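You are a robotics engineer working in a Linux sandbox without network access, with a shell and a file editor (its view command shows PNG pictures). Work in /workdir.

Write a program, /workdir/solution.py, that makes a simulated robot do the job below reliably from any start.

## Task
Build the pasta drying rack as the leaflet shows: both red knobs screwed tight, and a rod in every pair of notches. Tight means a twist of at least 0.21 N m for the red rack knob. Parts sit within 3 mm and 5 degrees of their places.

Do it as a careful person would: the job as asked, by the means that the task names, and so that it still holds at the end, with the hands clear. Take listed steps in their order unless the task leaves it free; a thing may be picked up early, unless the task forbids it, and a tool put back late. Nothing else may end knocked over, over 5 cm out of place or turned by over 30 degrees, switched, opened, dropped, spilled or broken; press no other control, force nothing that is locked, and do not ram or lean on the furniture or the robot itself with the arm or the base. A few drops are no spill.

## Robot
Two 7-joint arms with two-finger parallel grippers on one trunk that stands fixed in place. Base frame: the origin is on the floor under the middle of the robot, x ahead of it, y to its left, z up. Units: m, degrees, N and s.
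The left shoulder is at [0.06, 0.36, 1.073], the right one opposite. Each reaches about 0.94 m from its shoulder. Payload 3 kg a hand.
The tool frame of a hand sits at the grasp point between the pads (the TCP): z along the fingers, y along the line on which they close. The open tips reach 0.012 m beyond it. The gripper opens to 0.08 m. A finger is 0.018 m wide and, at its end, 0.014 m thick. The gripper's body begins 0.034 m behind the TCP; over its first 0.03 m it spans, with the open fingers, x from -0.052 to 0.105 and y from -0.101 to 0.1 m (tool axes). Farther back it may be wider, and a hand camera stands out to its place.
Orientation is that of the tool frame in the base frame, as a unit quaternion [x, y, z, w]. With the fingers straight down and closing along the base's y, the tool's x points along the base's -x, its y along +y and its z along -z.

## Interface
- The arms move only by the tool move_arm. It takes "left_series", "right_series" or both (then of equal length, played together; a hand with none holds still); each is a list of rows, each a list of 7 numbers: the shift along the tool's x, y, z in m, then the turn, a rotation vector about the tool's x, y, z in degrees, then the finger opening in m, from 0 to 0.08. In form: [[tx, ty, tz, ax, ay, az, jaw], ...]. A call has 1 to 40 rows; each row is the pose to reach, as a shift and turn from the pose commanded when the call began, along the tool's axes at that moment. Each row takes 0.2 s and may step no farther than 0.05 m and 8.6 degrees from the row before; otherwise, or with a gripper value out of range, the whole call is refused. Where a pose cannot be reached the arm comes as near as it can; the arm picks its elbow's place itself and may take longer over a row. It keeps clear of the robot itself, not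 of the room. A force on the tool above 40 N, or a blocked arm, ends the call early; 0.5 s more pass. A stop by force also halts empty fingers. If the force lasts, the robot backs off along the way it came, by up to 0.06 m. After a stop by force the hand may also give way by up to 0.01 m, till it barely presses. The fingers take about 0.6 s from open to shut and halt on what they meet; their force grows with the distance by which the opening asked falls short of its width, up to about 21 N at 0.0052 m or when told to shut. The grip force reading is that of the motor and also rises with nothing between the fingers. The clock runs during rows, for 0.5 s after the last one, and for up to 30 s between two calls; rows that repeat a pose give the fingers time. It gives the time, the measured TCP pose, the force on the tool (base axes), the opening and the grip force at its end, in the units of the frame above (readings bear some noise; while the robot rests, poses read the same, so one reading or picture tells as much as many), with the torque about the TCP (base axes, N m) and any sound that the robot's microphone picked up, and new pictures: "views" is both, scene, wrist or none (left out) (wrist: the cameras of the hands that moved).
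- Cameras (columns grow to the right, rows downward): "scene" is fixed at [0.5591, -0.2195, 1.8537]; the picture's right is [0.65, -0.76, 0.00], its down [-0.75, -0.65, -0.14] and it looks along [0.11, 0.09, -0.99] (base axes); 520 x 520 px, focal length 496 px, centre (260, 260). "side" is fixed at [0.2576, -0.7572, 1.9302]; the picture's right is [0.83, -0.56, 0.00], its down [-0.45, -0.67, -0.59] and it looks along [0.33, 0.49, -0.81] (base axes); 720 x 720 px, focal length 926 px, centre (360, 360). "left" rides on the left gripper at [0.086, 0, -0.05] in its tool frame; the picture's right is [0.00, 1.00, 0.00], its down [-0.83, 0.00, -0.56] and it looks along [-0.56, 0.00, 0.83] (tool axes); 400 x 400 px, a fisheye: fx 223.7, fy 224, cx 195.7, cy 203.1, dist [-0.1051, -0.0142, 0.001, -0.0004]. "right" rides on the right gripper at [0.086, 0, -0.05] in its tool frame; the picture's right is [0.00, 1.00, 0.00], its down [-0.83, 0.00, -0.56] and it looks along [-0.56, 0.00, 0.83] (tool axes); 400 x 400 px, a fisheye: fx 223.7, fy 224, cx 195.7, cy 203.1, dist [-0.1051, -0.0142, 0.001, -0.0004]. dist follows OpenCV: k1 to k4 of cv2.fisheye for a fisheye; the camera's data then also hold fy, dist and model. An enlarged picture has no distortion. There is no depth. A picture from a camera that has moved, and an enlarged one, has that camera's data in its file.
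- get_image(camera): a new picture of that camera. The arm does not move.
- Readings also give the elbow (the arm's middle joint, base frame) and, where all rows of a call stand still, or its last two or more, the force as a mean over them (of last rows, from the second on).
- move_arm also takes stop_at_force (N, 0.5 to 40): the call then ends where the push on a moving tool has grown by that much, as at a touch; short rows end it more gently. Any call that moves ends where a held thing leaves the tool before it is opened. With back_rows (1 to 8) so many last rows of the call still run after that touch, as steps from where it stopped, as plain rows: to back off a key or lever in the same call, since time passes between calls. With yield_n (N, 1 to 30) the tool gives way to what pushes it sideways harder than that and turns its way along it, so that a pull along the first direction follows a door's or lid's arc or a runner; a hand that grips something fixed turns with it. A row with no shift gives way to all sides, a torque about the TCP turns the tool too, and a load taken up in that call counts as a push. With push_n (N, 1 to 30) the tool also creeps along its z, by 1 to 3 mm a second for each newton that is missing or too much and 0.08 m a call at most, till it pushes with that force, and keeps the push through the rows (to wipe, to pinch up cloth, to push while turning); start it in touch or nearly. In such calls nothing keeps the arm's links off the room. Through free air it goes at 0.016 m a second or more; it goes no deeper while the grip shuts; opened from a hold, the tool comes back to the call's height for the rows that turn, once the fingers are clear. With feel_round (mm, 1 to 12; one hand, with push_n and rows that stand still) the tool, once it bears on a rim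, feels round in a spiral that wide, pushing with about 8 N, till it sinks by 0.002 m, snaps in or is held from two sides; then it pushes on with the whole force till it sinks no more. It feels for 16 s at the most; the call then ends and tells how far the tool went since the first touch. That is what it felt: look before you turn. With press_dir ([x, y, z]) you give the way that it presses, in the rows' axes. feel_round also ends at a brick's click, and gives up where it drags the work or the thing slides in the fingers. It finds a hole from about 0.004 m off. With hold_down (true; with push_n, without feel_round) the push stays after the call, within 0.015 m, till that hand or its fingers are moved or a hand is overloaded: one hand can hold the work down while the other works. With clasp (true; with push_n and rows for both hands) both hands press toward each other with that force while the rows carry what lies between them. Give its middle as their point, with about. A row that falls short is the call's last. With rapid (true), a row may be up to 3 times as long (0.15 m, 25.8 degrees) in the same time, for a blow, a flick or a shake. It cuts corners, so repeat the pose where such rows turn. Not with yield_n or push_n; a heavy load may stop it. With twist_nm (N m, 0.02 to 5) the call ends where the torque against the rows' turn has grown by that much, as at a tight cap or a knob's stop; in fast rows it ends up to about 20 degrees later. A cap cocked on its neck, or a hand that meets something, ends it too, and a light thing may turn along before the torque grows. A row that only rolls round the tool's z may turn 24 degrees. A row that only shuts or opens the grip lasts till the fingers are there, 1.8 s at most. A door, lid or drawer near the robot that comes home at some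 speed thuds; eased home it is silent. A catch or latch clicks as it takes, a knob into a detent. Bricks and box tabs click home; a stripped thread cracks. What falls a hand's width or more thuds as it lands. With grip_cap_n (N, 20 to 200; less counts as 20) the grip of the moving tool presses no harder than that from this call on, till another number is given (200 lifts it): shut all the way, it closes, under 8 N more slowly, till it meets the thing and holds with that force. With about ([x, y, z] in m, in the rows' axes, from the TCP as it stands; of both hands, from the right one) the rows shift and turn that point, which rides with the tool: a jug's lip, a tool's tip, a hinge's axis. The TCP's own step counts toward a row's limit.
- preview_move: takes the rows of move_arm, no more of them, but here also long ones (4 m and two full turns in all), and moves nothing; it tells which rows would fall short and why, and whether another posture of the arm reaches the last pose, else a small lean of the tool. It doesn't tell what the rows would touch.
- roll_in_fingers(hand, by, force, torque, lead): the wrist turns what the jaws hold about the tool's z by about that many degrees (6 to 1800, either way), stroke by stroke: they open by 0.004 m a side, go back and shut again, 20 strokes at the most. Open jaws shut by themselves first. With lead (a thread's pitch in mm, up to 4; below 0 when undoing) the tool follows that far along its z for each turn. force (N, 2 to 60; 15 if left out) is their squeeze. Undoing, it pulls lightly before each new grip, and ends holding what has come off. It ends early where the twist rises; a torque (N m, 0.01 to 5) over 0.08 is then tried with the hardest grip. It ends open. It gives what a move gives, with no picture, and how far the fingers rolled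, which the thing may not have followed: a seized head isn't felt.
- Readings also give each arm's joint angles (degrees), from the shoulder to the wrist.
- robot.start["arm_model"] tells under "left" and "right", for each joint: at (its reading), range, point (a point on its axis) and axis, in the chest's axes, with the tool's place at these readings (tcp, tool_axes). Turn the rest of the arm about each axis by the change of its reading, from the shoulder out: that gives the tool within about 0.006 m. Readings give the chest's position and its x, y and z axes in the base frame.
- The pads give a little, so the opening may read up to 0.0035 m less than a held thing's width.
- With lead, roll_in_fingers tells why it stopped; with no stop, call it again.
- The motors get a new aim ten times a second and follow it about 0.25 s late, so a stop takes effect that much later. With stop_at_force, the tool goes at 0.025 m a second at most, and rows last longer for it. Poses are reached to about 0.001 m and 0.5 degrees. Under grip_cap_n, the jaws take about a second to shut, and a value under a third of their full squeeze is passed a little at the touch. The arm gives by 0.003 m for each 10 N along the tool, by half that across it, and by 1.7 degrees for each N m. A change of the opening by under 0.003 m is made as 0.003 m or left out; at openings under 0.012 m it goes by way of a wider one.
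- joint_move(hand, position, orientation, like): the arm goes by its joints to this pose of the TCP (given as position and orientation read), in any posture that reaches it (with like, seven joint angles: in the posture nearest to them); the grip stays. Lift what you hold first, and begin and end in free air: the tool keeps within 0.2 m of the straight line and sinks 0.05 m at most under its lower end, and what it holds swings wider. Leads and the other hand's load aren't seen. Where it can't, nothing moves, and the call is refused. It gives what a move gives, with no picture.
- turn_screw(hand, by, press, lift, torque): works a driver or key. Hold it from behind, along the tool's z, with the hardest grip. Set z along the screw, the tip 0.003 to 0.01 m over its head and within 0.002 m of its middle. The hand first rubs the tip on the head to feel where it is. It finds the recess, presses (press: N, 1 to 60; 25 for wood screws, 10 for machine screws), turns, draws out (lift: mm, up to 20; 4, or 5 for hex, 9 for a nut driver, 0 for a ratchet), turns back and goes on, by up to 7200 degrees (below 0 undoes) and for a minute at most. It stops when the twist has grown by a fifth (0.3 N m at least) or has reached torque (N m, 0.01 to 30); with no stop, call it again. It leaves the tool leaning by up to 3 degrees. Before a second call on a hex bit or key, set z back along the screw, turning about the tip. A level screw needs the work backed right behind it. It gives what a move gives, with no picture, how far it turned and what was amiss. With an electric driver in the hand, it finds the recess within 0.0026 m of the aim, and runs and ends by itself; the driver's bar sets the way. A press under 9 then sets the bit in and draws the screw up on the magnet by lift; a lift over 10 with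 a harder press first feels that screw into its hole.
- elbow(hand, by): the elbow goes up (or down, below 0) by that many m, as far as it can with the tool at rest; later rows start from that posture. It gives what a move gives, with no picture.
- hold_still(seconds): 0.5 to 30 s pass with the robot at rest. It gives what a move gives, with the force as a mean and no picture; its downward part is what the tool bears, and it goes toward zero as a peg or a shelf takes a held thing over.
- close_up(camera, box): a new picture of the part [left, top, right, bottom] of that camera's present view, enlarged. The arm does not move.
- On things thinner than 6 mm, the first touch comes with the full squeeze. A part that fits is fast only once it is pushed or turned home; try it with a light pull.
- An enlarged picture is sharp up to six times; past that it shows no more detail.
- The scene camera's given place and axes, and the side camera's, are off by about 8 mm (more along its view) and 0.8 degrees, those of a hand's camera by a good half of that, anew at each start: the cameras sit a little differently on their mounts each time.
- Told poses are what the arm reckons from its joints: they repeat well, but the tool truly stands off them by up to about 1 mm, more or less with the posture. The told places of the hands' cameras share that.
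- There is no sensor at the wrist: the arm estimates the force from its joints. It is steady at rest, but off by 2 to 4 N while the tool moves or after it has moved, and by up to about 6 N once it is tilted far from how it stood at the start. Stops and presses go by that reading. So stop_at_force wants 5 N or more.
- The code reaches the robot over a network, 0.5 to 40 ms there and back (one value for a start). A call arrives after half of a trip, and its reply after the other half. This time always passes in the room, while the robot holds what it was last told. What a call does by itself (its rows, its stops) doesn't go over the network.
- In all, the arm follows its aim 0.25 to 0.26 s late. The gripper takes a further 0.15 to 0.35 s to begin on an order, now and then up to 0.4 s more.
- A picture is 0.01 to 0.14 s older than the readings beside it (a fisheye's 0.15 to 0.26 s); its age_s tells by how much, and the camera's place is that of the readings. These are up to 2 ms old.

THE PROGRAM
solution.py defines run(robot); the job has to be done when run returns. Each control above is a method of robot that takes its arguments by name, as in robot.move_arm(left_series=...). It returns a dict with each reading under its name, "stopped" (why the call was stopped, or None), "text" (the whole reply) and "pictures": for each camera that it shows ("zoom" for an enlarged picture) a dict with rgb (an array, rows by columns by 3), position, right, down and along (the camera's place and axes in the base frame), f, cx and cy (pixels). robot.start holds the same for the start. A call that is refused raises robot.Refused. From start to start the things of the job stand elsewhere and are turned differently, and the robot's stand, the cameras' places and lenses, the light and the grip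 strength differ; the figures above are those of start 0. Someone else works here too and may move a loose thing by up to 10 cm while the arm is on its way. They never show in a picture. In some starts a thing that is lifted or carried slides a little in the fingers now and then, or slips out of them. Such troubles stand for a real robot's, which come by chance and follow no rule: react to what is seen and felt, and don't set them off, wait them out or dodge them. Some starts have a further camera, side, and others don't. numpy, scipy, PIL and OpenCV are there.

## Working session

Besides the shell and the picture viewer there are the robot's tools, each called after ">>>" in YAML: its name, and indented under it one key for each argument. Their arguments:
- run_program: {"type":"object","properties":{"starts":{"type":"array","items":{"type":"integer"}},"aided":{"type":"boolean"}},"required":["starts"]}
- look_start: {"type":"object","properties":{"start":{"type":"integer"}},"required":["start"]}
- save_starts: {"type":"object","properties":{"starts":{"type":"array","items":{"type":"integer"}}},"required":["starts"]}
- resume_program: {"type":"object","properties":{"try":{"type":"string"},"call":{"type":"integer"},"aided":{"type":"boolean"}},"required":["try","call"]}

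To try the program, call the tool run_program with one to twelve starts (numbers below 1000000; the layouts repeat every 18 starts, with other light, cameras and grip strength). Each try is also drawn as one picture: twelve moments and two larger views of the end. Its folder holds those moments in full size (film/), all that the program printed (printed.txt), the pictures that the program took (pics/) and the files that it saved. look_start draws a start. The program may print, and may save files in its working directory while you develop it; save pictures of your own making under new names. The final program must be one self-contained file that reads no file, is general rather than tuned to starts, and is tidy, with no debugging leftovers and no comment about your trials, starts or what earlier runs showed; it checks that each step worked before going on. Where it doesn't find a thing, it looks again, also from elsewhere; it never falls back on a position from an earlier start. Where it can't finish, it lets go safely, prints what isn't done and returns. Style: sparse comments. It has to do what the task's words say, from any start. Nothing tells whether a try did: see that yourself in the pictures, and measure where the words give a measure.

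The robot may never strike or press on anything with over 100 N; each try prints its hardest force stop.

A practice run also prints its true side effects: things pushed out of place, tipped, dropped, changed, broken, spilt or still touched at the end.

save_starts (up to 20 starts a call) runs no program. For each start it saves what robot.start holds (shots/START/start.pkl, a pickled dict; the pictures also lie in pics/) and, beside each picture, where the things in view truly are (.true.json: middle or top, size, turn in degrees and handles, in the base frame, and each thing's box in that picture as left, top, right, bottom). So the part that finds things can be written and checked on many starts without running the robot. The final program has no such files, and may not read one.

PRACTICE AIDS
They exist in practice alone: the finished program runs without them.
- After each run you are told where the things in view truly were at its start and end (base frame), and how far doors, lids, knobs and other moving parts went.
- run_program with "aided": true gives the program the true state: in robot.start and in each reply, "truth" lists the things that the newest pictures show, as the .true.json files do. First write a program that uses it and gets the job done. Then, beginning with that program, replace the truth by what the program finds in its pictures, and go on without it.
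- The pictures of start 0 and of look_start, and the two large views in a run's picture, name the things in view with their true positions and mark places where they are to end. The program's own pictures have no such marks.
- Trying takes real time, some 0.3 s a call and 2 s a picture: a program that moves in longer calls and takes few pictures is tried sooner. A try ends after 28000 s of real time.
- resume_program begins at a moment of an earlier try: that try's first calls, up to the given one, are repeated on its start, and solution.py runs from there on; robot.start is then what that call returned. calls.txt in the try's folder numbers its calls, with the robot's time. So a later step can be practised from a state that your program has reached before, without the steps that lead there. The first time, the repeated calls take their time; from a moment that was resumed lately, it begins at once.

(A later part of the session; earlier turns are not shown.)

```bash
cd /workdir; wc -l src/*.py; cat src/a_geo.py src/b_see.py
```

```text
  298 src/a_geo.py
  170 src/b_see.py
  179 src/c_find.py
  185 src/d_arm.py
  325 src/e_plan.py
  241 src/f_look.py
  462 src/g_job.py
 1860 total
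"""Builds the pasta drying rack: base, two uprights, two rails, two knobs, eight rods.

Poses are 4x4 matrices in the base frame; lengths are in metres, angles in degrees.
"""
import itertools

import cv2
import numpy as np
from scipy.optimize import least_squares
from scipy.spatial import ConvexHull
from scipy.spatial.transform import Rotation

RANDOM = np.random.default_rng(1)
UP = np.array([0.0, 0.0, 1.0])


class Setback(Exception):
    """A step did not work out; it may be tried again."""


# ---------------------------------------------------------------- geometry

def shift(x=0.0, y=0.0, z=0.0):
    pose = np.eye(4)
    pose[:3, 3] = x, y, z
    return pose


def turn(x=0.0, y=0.0, z=0.0):
    pose = np.eye(4)
    pose[:3, :3] = Rotation.from_rotvec([x, y, z], degrees=True).as_matrix()
    return pose


def twist(six):
    return shift(*six[:3]) @ turn(*six[3:])


def untwist(pose):
    return np.r_[pose[:3, 3], Rotation.from_matrix(pose[:3, :3]).as_rotvec(degrees=True)]


def inverse(pose):
    return np.linalg.inv(pose)


def apply(pose, points):
    return np.asarray(points) @ pose[:3, :3].T + pose[:3, 3]


def unit(vectors):
    return vectors / (np.linalg.norm(vectors, axis=-1, keepdims=True) + 1e-12)


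def heading(vector):
    return np.degrees(np.arctan2(vector[1], vector[0]))


def angle_between(one, other):
    return np.degrees(np.arccos(np.clip(unit(one) @ unit(other), -1, 1)))


def wrap(angle, period=360):
    return (angle + period / 2) % period - period / 2


def flat(x, y, z, yaw=0.0):
    return shift(x, y, z) @ turn(z=yaw)


def apart(one, other):
    return np.linalg.norm(one[:3, 3] - other[:3, 3])


def block(low, high, radius=0.0):
    """Corner points of a box whose edges are rounded by radius."""
    low, high = np.array(low) + radius, np.array(high) - radius
    corners = np.array(list(itertools.product(*zip(low, high))))
    if not radius:
        return corners
    ways = unit(np.array([w for w in itertools.product((0, 1, 2), repeat=3) if max(w) == 2], float))
    outward = np.sign(corners - (low + high) / 2)
    return (corners[:, None] + radius * outward[:, None] * ways).reshape(-1, 3)


def ring(radius, z, count=24):
    angles = np.linspace(0, 2 * np.pi, count, endpoint=False)
    return np.c_[radius * np.cos(angles), radius * np.sin(angles), np.full(count, z)]


def lathe(*profile):
    return np.vstack([ring(radius, z) for radius, z in profile])


def rectangle(x0, x1, y0, y1, z):
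    return np.array([[x0, y0, z], [x1, y0, z], [x1, y1, z], [x0, y1, z]])


def strokes(points, closed=True):
    points = np.asarray(points, float)
    pairs = np.stack([points, np.roll(points, -1, axis=0)], axis=1)
    return pairs if closed else pairs[:-1]


def skin(low, high, gap):
    """Points that cover the surface of a box."""
    low, high = np.minimum(low, high), np.maximum(low, high)
    axes = [np.linspace(a, b, int(np.ceil((b - a) / gap)) + 1) for a, b in zip(low, high)]
    grid = np.stack(np.meshgrid(*axes), axis=-1).reshape(-1, 3)
    return grid[(np.isclose(grid, low) | np.isclose(grid, high)).any(axis=1)]


class Solid:
    """A convex piece, given by points on its surface."""

    def __init__(self, points):
        self.points = np.asarray(points, float)
        self.planes = np.unique(ConvexHull(self.points).equations.round(6), axis=0)
        self.low, self.high = self.points.min(axis=0), self.points.max(axis=0)

    def hides(self, eye, points):
        normals, offsets = self.planes[:, :3], self.planes[:, 3] + 0.00015
        start, rate = normals @ eye + offsets, (points - eye) @ normals.T
        rate[np.abs(rate) < 1e-12] = 1e-12
        cut = -start / rate
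        return np.where(rate < 0, cut, 0).max(axis=1) < np.where(rate > 0, cut, 1).min(axis=1).clip(max=1)

    def outline(self, eye):
        rays = unit(self.points - eye)
        along = unit(rays.min(axis=0) + rays.max(axis=0))
        plane = (rays / (rays @ along).clip(0.02)[:, None]) @ np.linalg.svd(along[None])[2][1:].T
        return strokes(self.points[cv2.convexHull(np.float32(plane * 1e3), returnPoints=False)[:, 0]])


class Shape:
    """Rounded pieces show their outlines; sharp pieces show lines, and marks are their clearest lines."""

    def __init__(self, name, colour, rounded=(), sharp=(), lines=(), marks=(), turned=False):
        self.name, self.colour, self.turned = name, colour, turned
        self.rounded = [Solid(points) for points in rounded]
        self.solids = self.rounded + [Solid(points) for points in sharp]
        self.lines = np.vstack([np.zeros((0, 2, 3)), *lines])
        self.marks = np.vstack([np.zeros((0, 2, 3)), *marks])
        self.low = np.min([s.low for s in self.solids], axis=0)
        self.high = np.max([s.high for s in self.solids], axis=0)
        self.middle, self.radius = (self.low + self.high) / 2, np.linalg.norm(self.high - self.low) / 2
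        self.corners = block(self.low, self.high)
        self.points = np.vstack([s.points for s in self.solids])
        self.boxes = np.array([(s.low, s.high) for s in self.solids])
        self.cover = np.vstack([skin(s.low, s.high, 0.012) for s in self.solids])

    def hides(self, eye, points):
        rays, middle = unit(points - eye), self.middle - eye
        near = np.linalg.norm(np.cross(rays, middle), axis=1) < self.radius
        if near.any():
            near[near] = np.any([s.hides(eye, points[near]) for s in self.solids], axis=0)
        return near

    def distance(self, points):
        if self.turned:
            points = np.c_[np.hypot(points[:, 0], points[:, 1]), np.zeros(len(points)), points[:, 2]]
        out = np.maximum(self.boxes[:, None, 0] - points, points - self.boxes[:, None, 1])
        return (np.linalg.norm(out.clip(0), axis=2) + out.max(axis=2).clip(max=0)).min(axis=0)

    def edges(self, eye, gap):
        """Points on the edges, gap radians apart as seen from eye; their directions; which are marks."""
        pairs = np.vstack([self.marks, self.lines] + [s.outline(eye) for s in self.rounded])
        is_mark = np.arange(len(pairs)) < len(self.marks)
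        runs, ranges = pairs[:, 1] - pairs[:, 0], np.linalg.norm(pairs - eye, axis=2)
        spans = np.linalg.norm(np.diff(unit(pairs - eye), axis=1)[:, 0], axis=1) * np.where(is_mark, 2.5, 1)
        ends = np.cumsum(spans)
        steps = np.arange(gap / 2, ends[-1], gap)
        index = np.searchsorted(ends, steps)
        share = 1 - (ends[index] - steps) / spans[index]
        share = share * ranges[index, 0] / (share * ranges[index, 0] + (1 - share) * ranges[index, 1])
        end = (0.001 / np.linalg.norm(runs[index], axis=1)).clip(max=0.3)
        points = pairs[index, 0] + (end + (1 - 2 * end) * share)[:, None] * runs[index]
        return points, unit(runs[index]), is_mark[index]


# ---------------------------------------------------------------- the parts

HOLE_X = 0.09
FOOT_Z, RAIL_SEAT_Z, TENON_Z, KNOB_SEAT_Z, STUD_Z = -0.019, 0.15, 0.1665, 0.168, 0.18
RAIL_Z, ROD_Z = 0.018, 0.0145
NOTCH_X = sorted(side * (0.03 + 0.026 * i) for side in (-1, 1) for i in range(4))
BOARD_HOLES, BOARD_PEGS = [(0.015, -0.06), (0.085, -0.06)], [(-0.05, -0.06), (-0.105, -0.06)]


def slab(name, colour, half_x, half_y, thickness, corner, holes=(), pegs=()):
    """A board with rounded corners; its origin is the middle of its top."""
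    arcs = ring(corner, 0, 16)
    rim = np.array([arcs[(4 * k + i) % 16] + (sx * (half_x - corner), sy * (half_y - corner), 0)
                    for k, (sx, sy) in enumerate([(1, 1), (-1, 1), (-1, -1), (1, -1)]) for i in range(5)])
    foot = rim - (0, 0, thickness)
    pegs = [lathe((0.0025, 0), (0.0025, 0.008)) + (x, y, 0) for x, y in pegs]
    return Shape(name, colour, sharp=[np.vstack([rim, foot]), *pegs], lines=[strokes(rim), strokes(foot)], marks=holes)


def make_rail():
    half_x, half_y, floor = 0.1218, 0.0128, 0.0095
    ends = [-half_x] + [x + side * 0.007 for x in NOTCH_X for side in (-1, 1)] + [half_x]
    teeth = list(zip(ends[::2], ends[1::2]))
    curve = [(-0.007, RAIL_Z), (-0.0054, 0.0131), (-0.003, 0.0102), (0, floor)]
    curve += [(-x, z) for x, z in curve[-2::-1]]
    lines = [strokes(rectangle(a, b, -half_y, half_y, RAIL_Z)) for a, b in teeth]
    lines += [strokes([(x + u, y, z) for u, z in curve], False) for x in NOTCH_X for y in (-half_y, half_y)]
    lines += [strokes(rectangle(-half_x, half_x, -half_y, half_y, 0))]
    lines += [[[(x, y, 0), (x, y, RAIL_Z)]] for x in (-half_x, half_x) for y in (-half_y, half_y)]
    pieces = [block((a, -half_y, 0), (b, half_y, RAIL_Z)) for a, b in teeth]
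    pieces += [block((-half_x, -half_y, 0), (half_x, half_y, floor))]
    return Shape("rail", "brown", sharp=pieces, lines=lines,
                 marks=[strokes(rectangle(-0.0075, 0.0075, -0.0075, 0.0075, z)) for z in (0, RAIL_Z)])


BASE = slab("base", "wood", 0.12, 0.07, 0.03, 0.012,
            holes=[strokes(rectangle(x - 0.0076, x + 0.0076, -0.0076, 0.0076, 0)) for x in (-HOLE_X, HOLE_X)])
BOARD = slab("parts board", "dark", 0.135, 0.1, 0.016, 0.01, pegs=BOARD_PEGS)
TRAY = slab("rod board", "stained", 0.125, 0.125, 0.004, 0.003)
RAIL = make_rail()
UPRIGHT = Shape("upright", "wood", rounded=[
    block((-0.0109, -0.0109, 0.001), (0.0109, 0.0109, RAIL_SEAT_Z - 0.001), 0.001),
    block((-0.007, -0.007, FOOT_Z), (0.007, 0.007, 0.004), 0.0007),
    block((-0.0069, -0.0069, RAIL_SEAT_Z - 0.004), (0.0069, 0.0069, TENON_Z), 0.001),
    lathe((0.003, TENON_Z - 0.002), (0.003, STUD_Z - 0.0015), (0.002, STUD_Z - 0.0005))])
KNOB = Shape("knob", "red", turned=True,
             rounded=[lathe((0.011, 0.004), (0.0145, 0.008), (0.0145, 0.018), (0.014, 0.02), (0.0125, 0.0215),
                            (0.0105, 0.022)), lathe((0.011, 0), (0.011, 0.004))],
             lines=[strokes(ring(0.011, 0)), strokes(ring(0.0145, 0.008))], marks=[strokes(ring(0.0034, 0, 12))])
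ROD = Shape("rod", "wood", turned=True, rounded=[lathe((0.005, -0.108), (0.005, 0.108))] + [
    lathe(*[(r, side * z) for r, z in [(0.0062, 0.1055), (0.0075, 0.107), (0.0075, 0.1125), (0.0065, 0.1155),
                                       (0.004, 0.1165)]]) for side in (-1, 1)])
FINGER = Shape("finger", None, sharp=[np.vstack([block((-0.01, 0, -0.008), (0.01, 0.016, 0.013)),
                                                 block((-0.012, 0, -0.04), (0.012, 0.028, -0.02))])])
PALM = Shape("palm", None, sharp=[block((-0.02, -0.1, -0.06), (0.02, 0.1, -0.0335))])


class Part:
    def __init__(self, shape, pose):
        self.shape, self.pose = shape, pose

    @property
    def middle(self):
        return apply(self.pose, self.shape.middle)

    @property
    def corners(self):
        return apply(self.pose, self.shape.corners)

    @property
    def lowest(self):
        return apply(self.pose, self.shape.points)[:, 2].min()

    @property
    def tilt(self):
        return angle_between(self.pose[:3, 2], UP)

    def hides(self, eye, points):
        back = inverse(self.pose)
        return self.shape.hides(apply(back, eye), apply(back, points))

    def distance(self, points, within=0.1):
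        """Distances of points from the part; beyond within they are only rough."""
        points = apply(inverse(self.pose), points)
        distances = np.maximum(self.shape.low - points, points - self.shape.high).max(axis=1)
        near = distances < within
        if near.any():
            distances[near] = self.shape.distance(points[near])
        return distances


def resting(shape, attitude, x, y, floor):
    """The part in this attitude with its middle over (x, y), lying on a floor."""
    middle = apply(attitude, shape.middle)
    return Part(shape, shift(x - middle[0], y - middle[1], floor - Part(shape, attitude).lowest) @ attitude)


def level(part):
    """A frame in the middle of a rail or rod, with x along it and y horizontal."""
    axis = part.pose[:3, 0 if part.shape is RAIL else 2]
    return flat(*part.middle, heading(axis)) @ turn(y=angle_between(axis, UP) - 90)


class Place:
    """Where a part belongs, in the frame of the rack's base."""

    def __init__(self, shape, offset):
        self.shape, self.offset = shape, offset

    def on(self, base):
        return Part(self.shape, base.pose @ self.offset)


PLACES = [Place(shape, flat(x, 0, z, yaw)) for shape, z, yaw in
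          [(UPRIGHT, 0, 0), (RAIL, RAIL_SEAT_Z, 90), (KNOB, KNOB_SEAT_Z, 0)] for x in (-HOLE_X, HOLE_X)]
PLACES += [Place(ROD, shift(0, y, RAIL_SEAT_Z + ROD_Z) @ turn(y=90)) for y in NOTCH_X]


# ---------------------------------------------------------------- measuring in pictures

class View:
    """An enlarged picture from a hand's camera, with the hand's state when it was taken."""

    def __init__(self, picture, tool, mount, screens):
        self.rgb, self.f = picture["rgb"], picture["f"]
        self.centre = np.array([picture["cx"], picture["cy"]]) - 0.5
        self.tool, self.camera, self.screens = tool, tool @ mount, screens
        self.blurred = {}

    @property
    def eye(self):
        return self.camera[:3, 3]

    def project(self, points):
        seen = apply(inverse(self.camera), points)
        return seen[..., :2] / seen[..., 2:].clip(1e-4) * self.f + self.centre

    def shows(self, points, screens=()):
        spots = self.project(points)
        shown = ((spots > 2) & (spots < np.array(self.rgb.shape[1::-1]) - 3)).all(axis=1)
        for screen in [*self.screens, *screens]:
            if shown.any():
                shown[shown] = ~screen.hides(self.eye, points[shown])
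        return shown

    def colours(self, points, blur=0.7):
        """Logarithmic colours at an array of points of shape (rows, columns, 3)."""
        level = max(0, round(np.log2(blur / 0.7) * 2))
        if level not in self.blurred:
            self.blurred[level] = np.log(cv2.GaussianBlur(np.float32(self.rgb), (0, 0), 0.7 * 2 ** (level / 2)) + 12)
        spots = np.float32(self.project(points)).clip(-9, 9999)
        return cv2.remap(self.blurred[level], spots[..., 0], spots[..., 1], cv2.INTER_LINEAR,
                         borderMode=cv2.BORDER_REPLICATE)


class Edges:
    """How strongly the pictures change across a part's edges, up to reach to either side."""

    def __init__(self, part, views, reach, screens):
        self.offsets = np.linspace(-reach, reach, 41)
        found = [self.scan(part, view, number, screens) for number, view in enumerate(views)]
        found = [rows for rows in found if rows]
        if not found:
            raise Setback(f"the {part.shape.name} is not in view")
        self.points, self.ways, self.across, self.marks, self.pixel, self.view, self.strength = map(
            np.concatenate, zip(*found))

    def scan(self, part, view, number, screens):
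        points, ways, marks = part.shape.edges(apply(inverse(part.pose), view.eye), 6 / view.f)
        points, ways = apply(part.pose, points), ways @ part.pose[:3, :3].T
        shown = view.shows(points, [part, *screens])
        if shown.sum() < 4:
            return None
        points, ways, marks = points[shown], ways[shown], marks[shown]
        across = unit(np.cross(ways, points - view.eye))
        along = unit(np.cross(points - view.eye, across))
        pixel = (points - view.eye) @ view.camera[:3, 2] / view.f
        half = np.maximum(pixel, self.offsets[1] - self.offsets[0])[:, None, None]
        line = points[:, None] + self.offsets[:, None] * across[:, None]
        blur = 0.7 * np.median(half[:, 0, 0] / pixel)
        change = sum(side * view.colours(line + half * (side * across + slide * along)[:, None], blur)
                     for side in (-1, 1) for slide in (-1.5, 0, 1.5)) / 3
        return points, ways, across, marks, pixel, np.full(len(points), number), np.linalg.norm(change, axis=2)

    def slopes(self, frame):
        """How far each point moves across its edge for a small twist in frame."""
        points, across = apply(inverse(frame), self.points), self.across @ frame[:3, :3]
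        return np.c_[across, np.radians(np.cross(points, across))]

    def peaks(self):
        """The offset of the likeliest edge at each point, and how clear that edge is (0 to 1)."""
        before, here, after = self.strength[:, :-2], self.strength[:, 1:-1], self.strength[:, 2:]
        nearness = np.exp(-1.5 * (self.offsets[1:-1] / self.offsets[-1]) ** 2)
        worth = np.where((here >= before) & (here > after), here * nearness, 0)
        pick = np.arange(len(worth)), worth.argmax(axis=1)
        bend = (before[pick] - 2 * here[pick] + after[pick]).clip(max=-1e-9)
        between = (0.5 * (before[pick] - after[pick]) / bend).clip(-0.5, 0.5)
        clear = np.where(worth[pick] > 0, here[pick] ** 2 / (here[pick] ** 2 + 0.06 ** 2), 0)
        return self.offsets[1:-1][pick[1]] + between * (self.offsets[1] - self.offsets[0]), clear


def search_step(edges, slopes, spread, moved):
    """The twist that brings most edge points onto strong changes, by repeated random draws."""
    reach, count = edges.offsets[-1], len(edges.offsets)
    worth = np.float32(edges.strength / (edges.strength + 0.15))
    worth = cv2.GaussianBlur(worth, (5, 1), 0.8) - worth.mean(axis=1, keepdims=True)
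    worth[:, [0, -1]] = 0
    rows = np.arange(len(worth))[::max(1, len(worth) // 400)]
    scaled = slopes[rows] * spread
    cover = np.linalg.inv(np.eye(6) + scaled.T @ scaled / len(rows) / (reach / 3.5) ** 2)
    mean = np.zeros(6)
    for draws in (3000, 600, 400, 300):
        tries = np.vstack([mean, mean + RANDOM.standard_normal((draws, 6)) @ np.linalg.cholesky(cover).T])
        index = np.rint((tries @ scaled.T / reach + 1) * (count - 1) / 2).clip(0, count - 1).astype(int)
        score = worth[rows, index].mean(axis=1) - 0.002 * ((tries + moved / spread) ** 2).sum(axis=1)
        best = tries[np.argsort(-score)[:12]]
        mean, cover = best[0], 0.3 * np.cov(best.T) + 0.06 * cover
    return mean * spread


def settle_step(edges, slopes, spread, moved):
    offsets, clear = edges.peaks()
    noise = np.hypot(0.00015, 0.5 * edges.pixel)
    step = np.zeros(6)
    for _ in range(6):
        weights = clear / (1 + ((offsets - slopes @ step) / noise) ** 2) / (3 * noise) ** 2
        step = np.linalg.solve(slopes.T @ (slopes * weights[:, None]) + np.diag(spread ** -2),
                               slopes.T @ (weights * offsets) - moved / spread ** 2)
    return step


def fit(part, views, spread, frame=None, screens=()):
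    """The part as the views show it, and the share of its edges that they bear out.

    spread tells how far it may be off: three shifts and three turns in frame, by default
    the base's axes at the part's middle.
    """
    frame = shift(*part.middle) if frame is None else frame
    spread, moved = np.maximum(spread, [1e-5] * 3 + [1e-3] * 3), np.zeros(6)
    edges = Edges(part, views, 0.001, screens)
    fine = max(0.0007, 2.5 * np.median(edges.pixel))
    reach = 3 * np.percentile(np.linalg.norm(edges.slopes(frame) * spread, axis=1), 85)
    stages = [(search_step, reach / 2.5 ** i) for i in range(5) if reach / 2.5 ** i > fine]
    placed = part
    for step, width in stages + [(settle_step, 1.4 * fine), (settle_step, fine), (settle_step, fine)]:
        edges = Edges(placed, views, width, screens)
        moved = moved + step(edges, edges.slopes(shift(*frame[:3, :3] @ moved[:3]) @ frame), spread, moved)
        placed = Part(part.shape, frame @ twist(moved) @ inverse(frame) @ part.pose)
    return placed, backing(placed, views, screens)


def backing(part, views, screens=(), marks_only=False):
    edges = Edges(part, views, 0.001, screens)
    edges = Edges(part, views, max(0.001, 3 * np.median(edges.pixel)), screens)
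    offsets, clear = edges.peaks()
    hits = clear * (np.abs(offsets) < np.maximum(0.0004, edges.pixel))
    if marks_only:
        hits = hits[edges.marks]
    return hits.mean() if len(hits) else 0.0


def solve_mount(base, views, mount, rise=0.01):
    """The camera's true pose on its hand, from views of the base out of several directions.

    Also gives the base's pose, whose height may be off by rise, and how badly the worst view agrees.
    """
    sights = []
    for view in views:
        seen, _ = fit(base, [view], [0.007, 0.007, 0.003 + rise / 2, 0.4, 0.4, 1.5])
        edges = Edges(seen, [view], 0.0012, ())
        offsets, clear = edges.peaks()
        planes = unit(np.cross(edges.ways, edges.points + offsets[:, None] * edges.across - view.eye))
        keep = clear > 0.5
        sights.append((inverse(view.tool), apply(inverse(seen.pose), edges.points[keep]),
                       planes[keep] @ view.camera[:3, :3]))

    def misses(change):
        pose, camera = base.pose @ flat(*change[6:]), inverse(mount @ twist(change[:6]))
        return [(apply(camera @ back @ pose, points) * planes).sum(axis=1) for back, points, planes in sights]

    sizes, change = np.array([0.004] * 3 + [0.4] * 3 + [0.01, 0.01, rise, 2]), np.zeros(10)
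    for softness in (0.003, 0.0003):
        change = least_squares(lambda c: np.concatenate(misses(c) + [0.0003 * c / sizes]), change,
                               x_scale=sizes, loss="cauchy", f_scale=softness).x
    worst = max(np.median(np.abs(miss)) if len(miss) else np.inf for miss in misses(change))
    return mount @ twist(change[:6]), base.pose @ flat(*change[6:]), worst
```

```bash
cd /workdir; cat src/c_find.py src/d_arm.py
```

```text
# ---------------------------------------------------------------- finding things

CELL = 0.002
GRID = np.stack(np.meshgrid(np.arange(0.48, 1.06, CELL), np.arange(-0.86, 0.86, CELL), indexing="ij"), axis=-1)


def band(values, low, high, soft):
    return np.clip((values - low) / soft + 0.5, 0, 1) * np.clip((high - values) / soft + 0.5, 0, 1)


def sample(image, spots):
    spots = np.float32(spots).clip(-9, 9999)
    return cv2.remap(image, spots[..., 0], spots[..., 1], cv2.INTER_LINEAR)


def uncovered(view, screens):
    """Weights for a picture's pixels: none behind screens, most where it looks straight down."""
    rows, columns = np.indices(view.rgb.shape[:2])
    rays = unit(np.dstack([columns - view.centre[0], rows - view.centre[1], np.full(rows.shape, view.f)]))
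    weights = np.float32((-rays @ view.camera[2, :3]).clip(0) ** 8)
    for screen in [*view.screens, *screens]:
        for solid in screen.shape.solids:
            hull = cv2.convexHull(np.int32(view.project(apply(screen.pose, solid.points)).clip(-9999, 9999).round()))
            cv2.fillConvexPoly(weights, hull, 0)
            cv2.polylines(weights, [hull], True, 0, 3)
    return weights


def colour_maps(view, table):
    """How well each pixel matches each material, judged against the colour of the table."""
    red, green, blue = np.moveaxis(np.log(cv2.GaussianBlur(np.float32(view.rgb), (0, 0), 0.7) + 6), 2, 0)
    tones = np.dstack([red - green, green - blue, green])
    spots = view.project(np.dstack([GRID[::3, ::3], np.full(GRID[::3, ::3].shape[:2], table)]))
    usual = sample(tones, spots)[sample(uncovered(view, ()), spots) > 0.05]
    usual = likely = usual[usual[:, 2] > np.percentile(usual[:, 2], 35)]
    likely = likely[likely[:, 1] - likely[:, 0] > np.percentile(likely[:, 1] - likely[:, 0], 60)]
    tone = np.median(likely, axis=0)
    for _ in range(5):
        tone = np.average(usual, axis=0, weights=np.exp(-(((usual - tone) / (0.04, 0.08, 0.4)) ** 2).sum(axis=1)) + 1e-9)
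    redness, yellowness, brightness = np.moveaxis(np.float32(tones - tone), 2, 0)
    stained = band(redness, 0.07, 9, 0.06)
    return {"table": band(redness, -0.07, 0.11, 0.04) * band(yellowness, -0.13, 0.5, 0.06),
            "stained": stained,
            "wood": band(redness, 0.06, 0.5, 0.06) * band(yellowness, -0.1, 9, 0.1) * band(brightness, -0.6, 9, 0.5),
            "dark": stained * band(brightness, -9, -0.45, 0.3),
            "brown": band(redness, 0.27, 0.7, 0.14) * band(brightness, -9, -0.4, 0.3),
            "red": band(redness, 0.55, 9, 0.3) * band(yellowness, -9, 0.12, 0.15)}


class Survey:
    """The table from above, put together from wide pictures."""

    def __init__(self, views, table, screens=()):
        self.views, self.table, self.screens = views, table, list(screens)
        self.maps = [colour_maps(view, table) for view in views]
        self.weights = [uncovered(view, screens) for view in views]

    def read(self, colour, points):
        """The match with a material at an array of points, and the weight of the views that show them."""
        total = weight = 0
        for view, maps, weights in zip(self.views, self.maps, self.weights):
            spots = view.project(points)
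            here = sample(weights, spots)
            total, weight = total + here * sample(maps[colour], spots), weight + here
        return total / (weight + 1e-4), weight

    def plan(self, colour, z):
        match, weight = self.read(colour, np.dstack([GRID, np.full(GRID.shape[:2], z)]))
        return np.float32(np.where(weight > 1e-3, match, 0.3))

    def likeness(self, part):
        """How much of the part shows in its own colour."""
        points = apply(part.pose, part.shape.middle + (part.shape.cover - part.shape.middle) * 0.6)
        match, weight = self.read(part.shape.colour, points[None])
        return match[weight > 1e-3].mean() if (weight > 1e-3).any() else 0.0

    def bars(self, colour, z, length, width, count):
        """Places (x, y, yaw) where a rectangle of this material stands out most."""
        plan, rim = self.plan(colour, z), np.clip(width / 2, 0.008, 0.014)
        reach = int(np.hypot(length / 2 + rim, width / 2 + rim) / CELL) + 1
        offsets = np.stack(np.mgrid[-reach:reach + 1, -reach:reach + 1], axis=-1) * CELL
        yaws = np.arange(0, 180, 2.5) if length > 0.1 else [0.0]
        best, which = np.full(plan.shape, -1.0), np.zeros(plan.shape)
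        for yaw in yaws:
            beyond = (np.abs(offsets @ turn(z=yaw)[:2, :2]) - (length / 2, width / 2)).max(axis=2)
            inside = band(beyond, -0.02, 0, CELL) + 0.3 * band(beyond, -9, -0.02, CELL)
            outside = band(beyond, 0.002, 0.002 + rim, CELL)
            score = cv2.filter2D(plan, -1, np.float32(inside / inside.sum() - 0.7 * outside / outside.sum()))
            which, best = np.where(score > best, yaw, which), np.maximum(score, best)
        return self.peaks(best, which, length, width, count)

    def posts(self, count):
        """Places where something slim and wooden stands."""
        grid = GRID[::2, ::2]
        total = weight = 0
        for (view, maps, weights), rise in itertools.product(zip(self.views, self.maps, self.weights), (0.05, 0.1, 0.15)):
            points = np.dstack([grid, np.full(grid.shape[:2], self.table + 0.02 + rise)])
            aside = 0.022 * unit(np.cross(points - view.eye, UP))
            middle, left, right = (sample(maps["wood"], view.project(points + k * aside)) for k in (0, -1, 1))
            here = np.float32(sample(weights, view.project(points)) > 0.01)
            total, weight = total + here * (middle - 0.3 * (left + right)), weight + here
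        score = cv2.resize(np.float32(total / (weight + 1.5)), GRID.shape[1::-1])
        return self.peaks(cv2.GaussianBlur(score, (0, 0), 2), np.zeros(score.shape), 0.03, 0.03, count)

    @staticmethod
    def peaks(score, yaws, length, width, count):
        found = []
        while len(found) < count and score.max() > 0.12:
            cell = np.unravel_index(score.argmax(), score.shape)
            found.append((*GRID[cell], yaws[cell]))
            away = np.abs((GRID - GRID[cell]) @ turn(z=yaws[cell])[:2, :2])
            score = np.where((away < (0.6 * length + 0.006, 0.6 * width + 0.006)).all(axis=2), -1, score)
        return found

    def brink(self, slabs):
        """For each cell, how far it lies within the table's edges: the clearest long lines round the slabs."""
        points = np.dstack([GRID, np.full(GRID.shape[:2], self.table)])
        total = weight = 0
        for view, weights in zip(self.views, self.weights):
            here, colours = cv2.erode(sample(weights, view.project(points)), np.ones((7, 7))), view.colours(points)
            change = np.hypot(*(np.linalg.norm(np.roll(colours, 2, axis) - np.roll(colours, -2, axis), axis=2)
                                for axis in (0, 1)))
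            total, weight = total + here * change.clip(max=0.5), weight + here
        change = np.float32(total / (weight + 1e-3))
        corners = np.vstack([slab.corners for slab in slabs])[:, :2]
        middle, inside = corners.mean(axis=0), np.ones(change.shape)
        for side, span, nearest in (180, 0.5, -0.05), (90, 0.15, 0.03), (-90, 0.15, 0.03):
            lines = []
            for yaw in side + np.arange(-10, 10, 0.25):
                outward, along = turn(z=yaw)[:2, :2].T
                offsets = ((corners - middle) @ outward).max() + np.arange(nearest, 0.5, CELL)
                spots = middle + offsets[:, None, None] * outward + np.linspace(-span, span, 100)[:, None] * along
                clarity = sample(change, (spots - GRID[0, 0])[..., ::-1] / CELL).mean(axis=1)
                lines.append((clarity.max(), offsets[clarity.argmax()], *outward))
            clarity, offset, *outward = max(lines)
            if clarity > 0.2:
                inside = np.minimum(inside, offset - (GRID - middle) @ outward)
        return np.float32(inside)

    def ground(self, parts, brink):
        """For each cell, how far it lies within the part of the table that is bare but for these parts."""
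        bare = np.uint8(self.plan("table", self.table) > 0.5)
        for part in parts:
            cells = np.vstack([(part.corners[:, :2] - GRID[0, 0])[:, ::-1] / CELL + way for way in ring(7, 0, 8)[:, :2]])
            cv2.fillConvexPoly(bare, cv2.convexHull(np.int32(cells)), 1)
        bare = cv2.morphologyEx(cv2.medianBlur(bare, 5), cv2.MORPH_CLOSE, np.ones((21, 21)), borderValue=0)
        return np.minimum(cv2.distanceTransform(np.pad(bare, 1), cv2.DIST_L2, 5)[1:-1, 1:-1] * CELL, brink)


def table_height(views):
    """The height at which neighbouring wide views agree best."""
    textures = []
    for view in views:
        grey = np.log(np.float32(view.rgb).mean(axis=2) + 12)
        detail = cv2.GaussianBlur(grey, (0, 0), 2) - cv2.GaussianBlur(grey, (0, 0), 8)
        textures.append(detail.clip(-0.04, 0.04) * (uncovered(view, ()) > 0))

    def agreement(z):
        points = np.dstack([GRID[::3, ::3], np.full(GRID[::3, ::3].shape[:2], z)])
        seen = [sample(texture, view.project(points)) for view, texture in zip(views, textures)]
        pairs = [(a[a * b != 0], b[a * b != 0]) for a, b in itertools.pairwise(seen)]
        return sum(a @ b / (np.linalg.norm(a) * np.linalg.norm(b) + 1e-9) for a, b in pairs)

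    return max(views[0].eye[2] - np.arange(0.24, 0.56, 0.004), key=agreement)


def red_middle(view, point):
    """Where the red patch nearest to a point lies, at that point's height."""
    red, green, _ = np.moveaxis(np.log(cv2.GaussianBlur(np.float32(view.rgb), (0, 0), 1.5) + 6), 2, 0)
    _, _, sizes, middles = cv2.connectedComponentsWithStats(np.uint8(red - green > 0.85))
    least = (0.012 * view.f / np.linalg.norm(point - view.eye)) ** 2
    middles = middles[1:][sizes[1:, cv2.CC_STAT_AREA] > least]
    if not len(middles):
        raise Setback("no knob in view")
    middle = middles[np.linalg.norm(middles - view.project(point), axis=1).argmin()]
    ray = view.camera[:3, :3] @ np.r_[middle - view.centre, view.f]
    return view.eye + ray * (point[2] - view.eye[2]) / ray[2]


# ---------------------------------------------------------------- the arms

DOWN = np.diag([-1.0, 1.0, -1.0, 1.0])
FINGER_POINTS = np.array([(x * wide, y * thick, z) for x in (-1, -0.5, 0, 0.5, 1) for y in (0, 0.33, 0.67, 1)
                          for z, wide, thick in [(0.012, 0.009, 0.014), (0.006, 0.009, 0.015), (0, 0.009, 0.016),
                                                 (-0.008, 0.009, 0.019), (-0.02, 0.011, 0.026)]])
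HAND = np.vstack([
    skin((-0.02, -0.099, -0.034), (0.02, 0.099, -0.034), 0.008),
    skin((-0.02, -0.099, -0.06), (0.02, 0.099, -0.046), 0.015),
    skin((-0.028, -0.101, -0.11), (0.028, 0.101, -0.07), 0.02),
    skin((-0.032, -0.095, -0.15), (0.032, 0.095, -0.13), 0.022),
    skin((-0.053, -0.02, -0.088), (-0.026, 0.02, -0.046), 0.014),
    skin((0.03, -0.006, -0.095), (0.09, 0.006, -0.068), 0.014),
    apply(shift(0.086, 0, -0.05) @ turn(y=-34), skin((-0.013, -0.013, -0.026), (0.013, 0.013, 0), 0.009))])
NECK = np.array([(0, 0, z) for z in np.arange(-0.12, -0.27, -0.024)])
BODY_RADII = np.r_[np.zeros(2 * len(FINGER_POINTS) + len(HAND)), [0.049] * len(NECK), 0.06, 0.055, 0.045, 0.045, [0.055] * 3]
UPPER_ARM, FOREARM, HUB, WRIST = 0.3266, 0.3928, 0.207, 0.088


def hand_pose(point, yaw, lean=0.0, roll=0.0):
    """Fingers down at yaw; lean tips them away from the camera's side, roll about the camera's direction."""
    return flat(*point, yaw) @ turn(x=roll) @ turn(y=-lean) @ DOWN


def slant(tool):
    return angle_between(tool[:3, 2], -UP)


class Arm:
    def __init__(self, bench, side):
        self.bench, self.side, self.sign = bench, side, 1 if side == "left" else -1
        start = bench.robot.start
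        chest = np.array(start["chest position"])
        self.shoulder = chest + np.array(start["arm_model"][side]["point"][0]) @ np.array(start["chest axes"])
        self.home = hand_pose(self.shoulder + (0.43, 0.09 * self.sign, 0.01), 0)
        self.lens = start["pictures"][side]
        camera = shift(*self.lens["position"])
        camera[:3, :3] = Rotation.from_matrix(np.c_[self.lens["right"], self.lens["down"], self.lens["along"]]).as_matrix()
        self.mount = inverse(self.tool) @ camera
        self.opening = min(self.gap, 0.08)
        self.load = self.grasp = None

    def reading(self, name):
        return self.bench.readings[f"{self.side}_{name}"]

    @property
    def tool(self):
        pose = shift(*self.reading("position"))
        pose[:3, :3] = Rotation.from_quat(self.reading("orientation")).as_matrix()
        return pose

    @property
    def gap(self):
        return self.reading("finger_gap")

    @property
    def carried(self):
        return Part(self.load, self.tool @ self.grasp)

    def bearing(self, point):
        return heading(point - self.shoulder)

    def mid_yaw(self, point):
        """The hand's yaw at which the last joint is in the middle of its range."""
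        return self.bearing(point) - 45 * self.sign

    def wrist(self, tool):
        axis = tool[:3, 2]
        hub = tool[:3, 3] - HUB * axis
        back = self.shoulder - hub
        return hub + WRIST * unit(back - (back @ axis) * axis)

    def forearm(self, tool):
        """The direction from the wrist up the forearm."""
        back = self.shoulder - self.wrist(tool)
        span, way = np.linalg.norm(back), unit(back)
        bend = np.arccos(np.clip((FOREARM ** 2 + span ** 2 - UPPER_ARM ** 2) / (2 * FOREARM * span), -1, 1)) + 0.21
        return np.cos(bend) * way + np.sin(bend) * unit(UP - way[2] * way)

    def slack(self, tool):
        """How much farther the arm could stretch at this pose."""
        return UPPER_ARM + FOREARM - np.linalg.norm(self.wrist(tool) - self.shoulder)

    def coordinates(self, tool):
        """Position, swing and spin of the tool; the spin is unwound about the middle of the last joint's range."""
        axis = np.array([tool[1, 2], -tool[0, 2], 0])
        swing = unit(axis) * np.degrees(np.arctan2(np.linalg.norm(axis), -tool[2, 2]))
        middle = self.mid_yaw(tool[:3, 3])
        return np.r_[tool[:3, 3], swing, middle + wrap(heading((turn(*-swing) @ tool @ DOWN)[:3, 0]) - middle)]

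    def winding(self, tool):
        return self.coordinates(tool)[6] - self.mid_yaw(tool[:3, 3])

    def reaches(self, tool, slack=0.008):
        return self.slack(tool) > slack and abs(self.winding(tool)) < 152

    def drawn_in(self, tool, more=0.0):
        """The pose moved toward the shoulder until it is within reach, and then some more."""
        inward = unit((self.shoulder - tool[:3, 3]) * (1, 1, 0))
        for _ in range(4):
            tool = shift(*inward * np.clip(0.015 - self.slack(tool), 0, 0.1)) @ tool
        return shift(*inward * more) @ tool

    def path(self, poses, step=0.03, angle=8.0):
        rows = []
        for one, other in itertools.pairwise(map(self.coordinates, poses)):
            change = other - one
            count = max(np.linalg.norm(change[:3]) / step, (np.linalg.norm(change[3:6]) + abs(change[6])) / angle)
            for c in np.linspace(one, other, max(1, int(np.ceil(count))) + 1)[1:]:
                rows.append(shift(*c[:3]) @ turn(*c[3:6]) @ turn(z=c[6]) @ DOWN)
        return rows

    def body(self, tool, opening):
        """Points that stand for the fingers, the hand and the forearm; BODY_RADII holds their radii."""
        finger, wrist, along = FINGER_POINTS + (0, opening / 2, 0), self.wrist(tool), self.forearm(tool)
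        inner = self.sign * unit(np.cross(self.shoulder - wrist, tool[:3, 2]))
        balls = [wrist + sideways * inner + back * along for sideways, back in
                 [(0, 0), (0.075, 0), (0.08, 0.06), (0.08, 0.12), (0, 0.1), (0, 0.18), (0, 0.26)]]
        return np.vstack([apply(tool, np.vstack([finger, finger * (1, -1, 1), HAND, NECK])), balls])

    def play(self, rows, **options):
        """Plays rows of move_arm; tells whether a touch or a twist that was asked for ended them."""
        series = [[*map(float, row), float(self.opening)] for row in rows]
        reply = self.bench.call("move_arm", **{f"{self.side}_series": series}, **options)
        if reply["stopped"] and "as much as was asked" in reply["stopped"]:
            return True
        if reply["stopped"] or "out of reach" in reply["text"]:
            raise Setback(f"{self.side} hand: {reply['stopped'] or 'out of reach'}")
        return False

    def move(self, *poses, step=0.03, angle=8.0, **options):
        rows = self.path([self.tool, *poses], step, angle)
        for first in range(0, len(rows), 40):
            back = inverse(self.tool)
            if self.play([untwist(back @ row) for row in rows[first:first + 40]], **options):
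                return True
        return False

    def settle(self, pose, step=0.01):
        """Goes to a pose and corrects what is left."""
        for _ in range(3):
            self.move(pose, pose, step=step)
            if apart(self.tool, pose) < 0.0003:
                break

    def bring(self, pose):
        """Takes the load to a pose."""
        self.settle(pose @ inverse(self.grasp))

    def lower(self, depth, force):
        return self.move(shift(z=-depth) @ self.tool, step=0.003, stop_at_force=force)

    def grip(self, opening):
        self.opening = opening
        self.play([np.zeros(6)])
        return self.gap

    def rest(self):
        self.bench.call("hold_still", seconds=0.5)

    def fisheye(self, points):
        seen = apply(inverse(self.tool @ self.mount), points)
        angle = np.arctan2(np.hypot(seen[:, 0], seen[:, 1]), seen[:, 2]).clip(max=1.0)
        radius = angle * np.polyval([*self.lens["dist"][::-1], 1], angle ** 2) * self.lens["f"]
        return unit(seen[:, :2]) * radius[:, None] + (self.lens["cx"], self.lens["cy"])

    def look(self, points=None, margin=6):
        """An enlarged picture of these points, or a wide one."""
        centre = np.array([self.lens["cx"], self.lens["cy"]])
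        half = widest = 0.56 * self.lens["f"]
        if points is not None:
            spots = self.fisheye(np.atleast_2d(points))
            half = np.clip(np.ptp(spots, axis=0).max() / 2 + margin, 30, widest)
            aside = (spots.min(axis=0) + spots.max(axis=0)) / 2 - centre
            centre = centre + unit(aside) * min(np.linalg.norm(aside), 0.83 * self.lens["f"] - half)
        reply = self.bench.call("close_up", camera=self.side, box=[*map(float, centre - half), *map(float, centre + half)])
        fingers = [Part(FINGER, self.tool @ turn(z=side) @ shift(y=self.gap / 2)) for side in (0, 180)]
        return View(reply["pictures"]["zoom"], self.tool, self.mount, [*fingers, Part(PALM, self.tool)])

    def vantage(self, point, distance, yaw, lean=0.0):
        """The tool pose whose camera looks straight at point."""
        tool = hand_pose((0, 0, 0), yaw, lean)
        return shift(*(point - apply(tool @ self.mount, (0, 0, distance)))) @ tool
```

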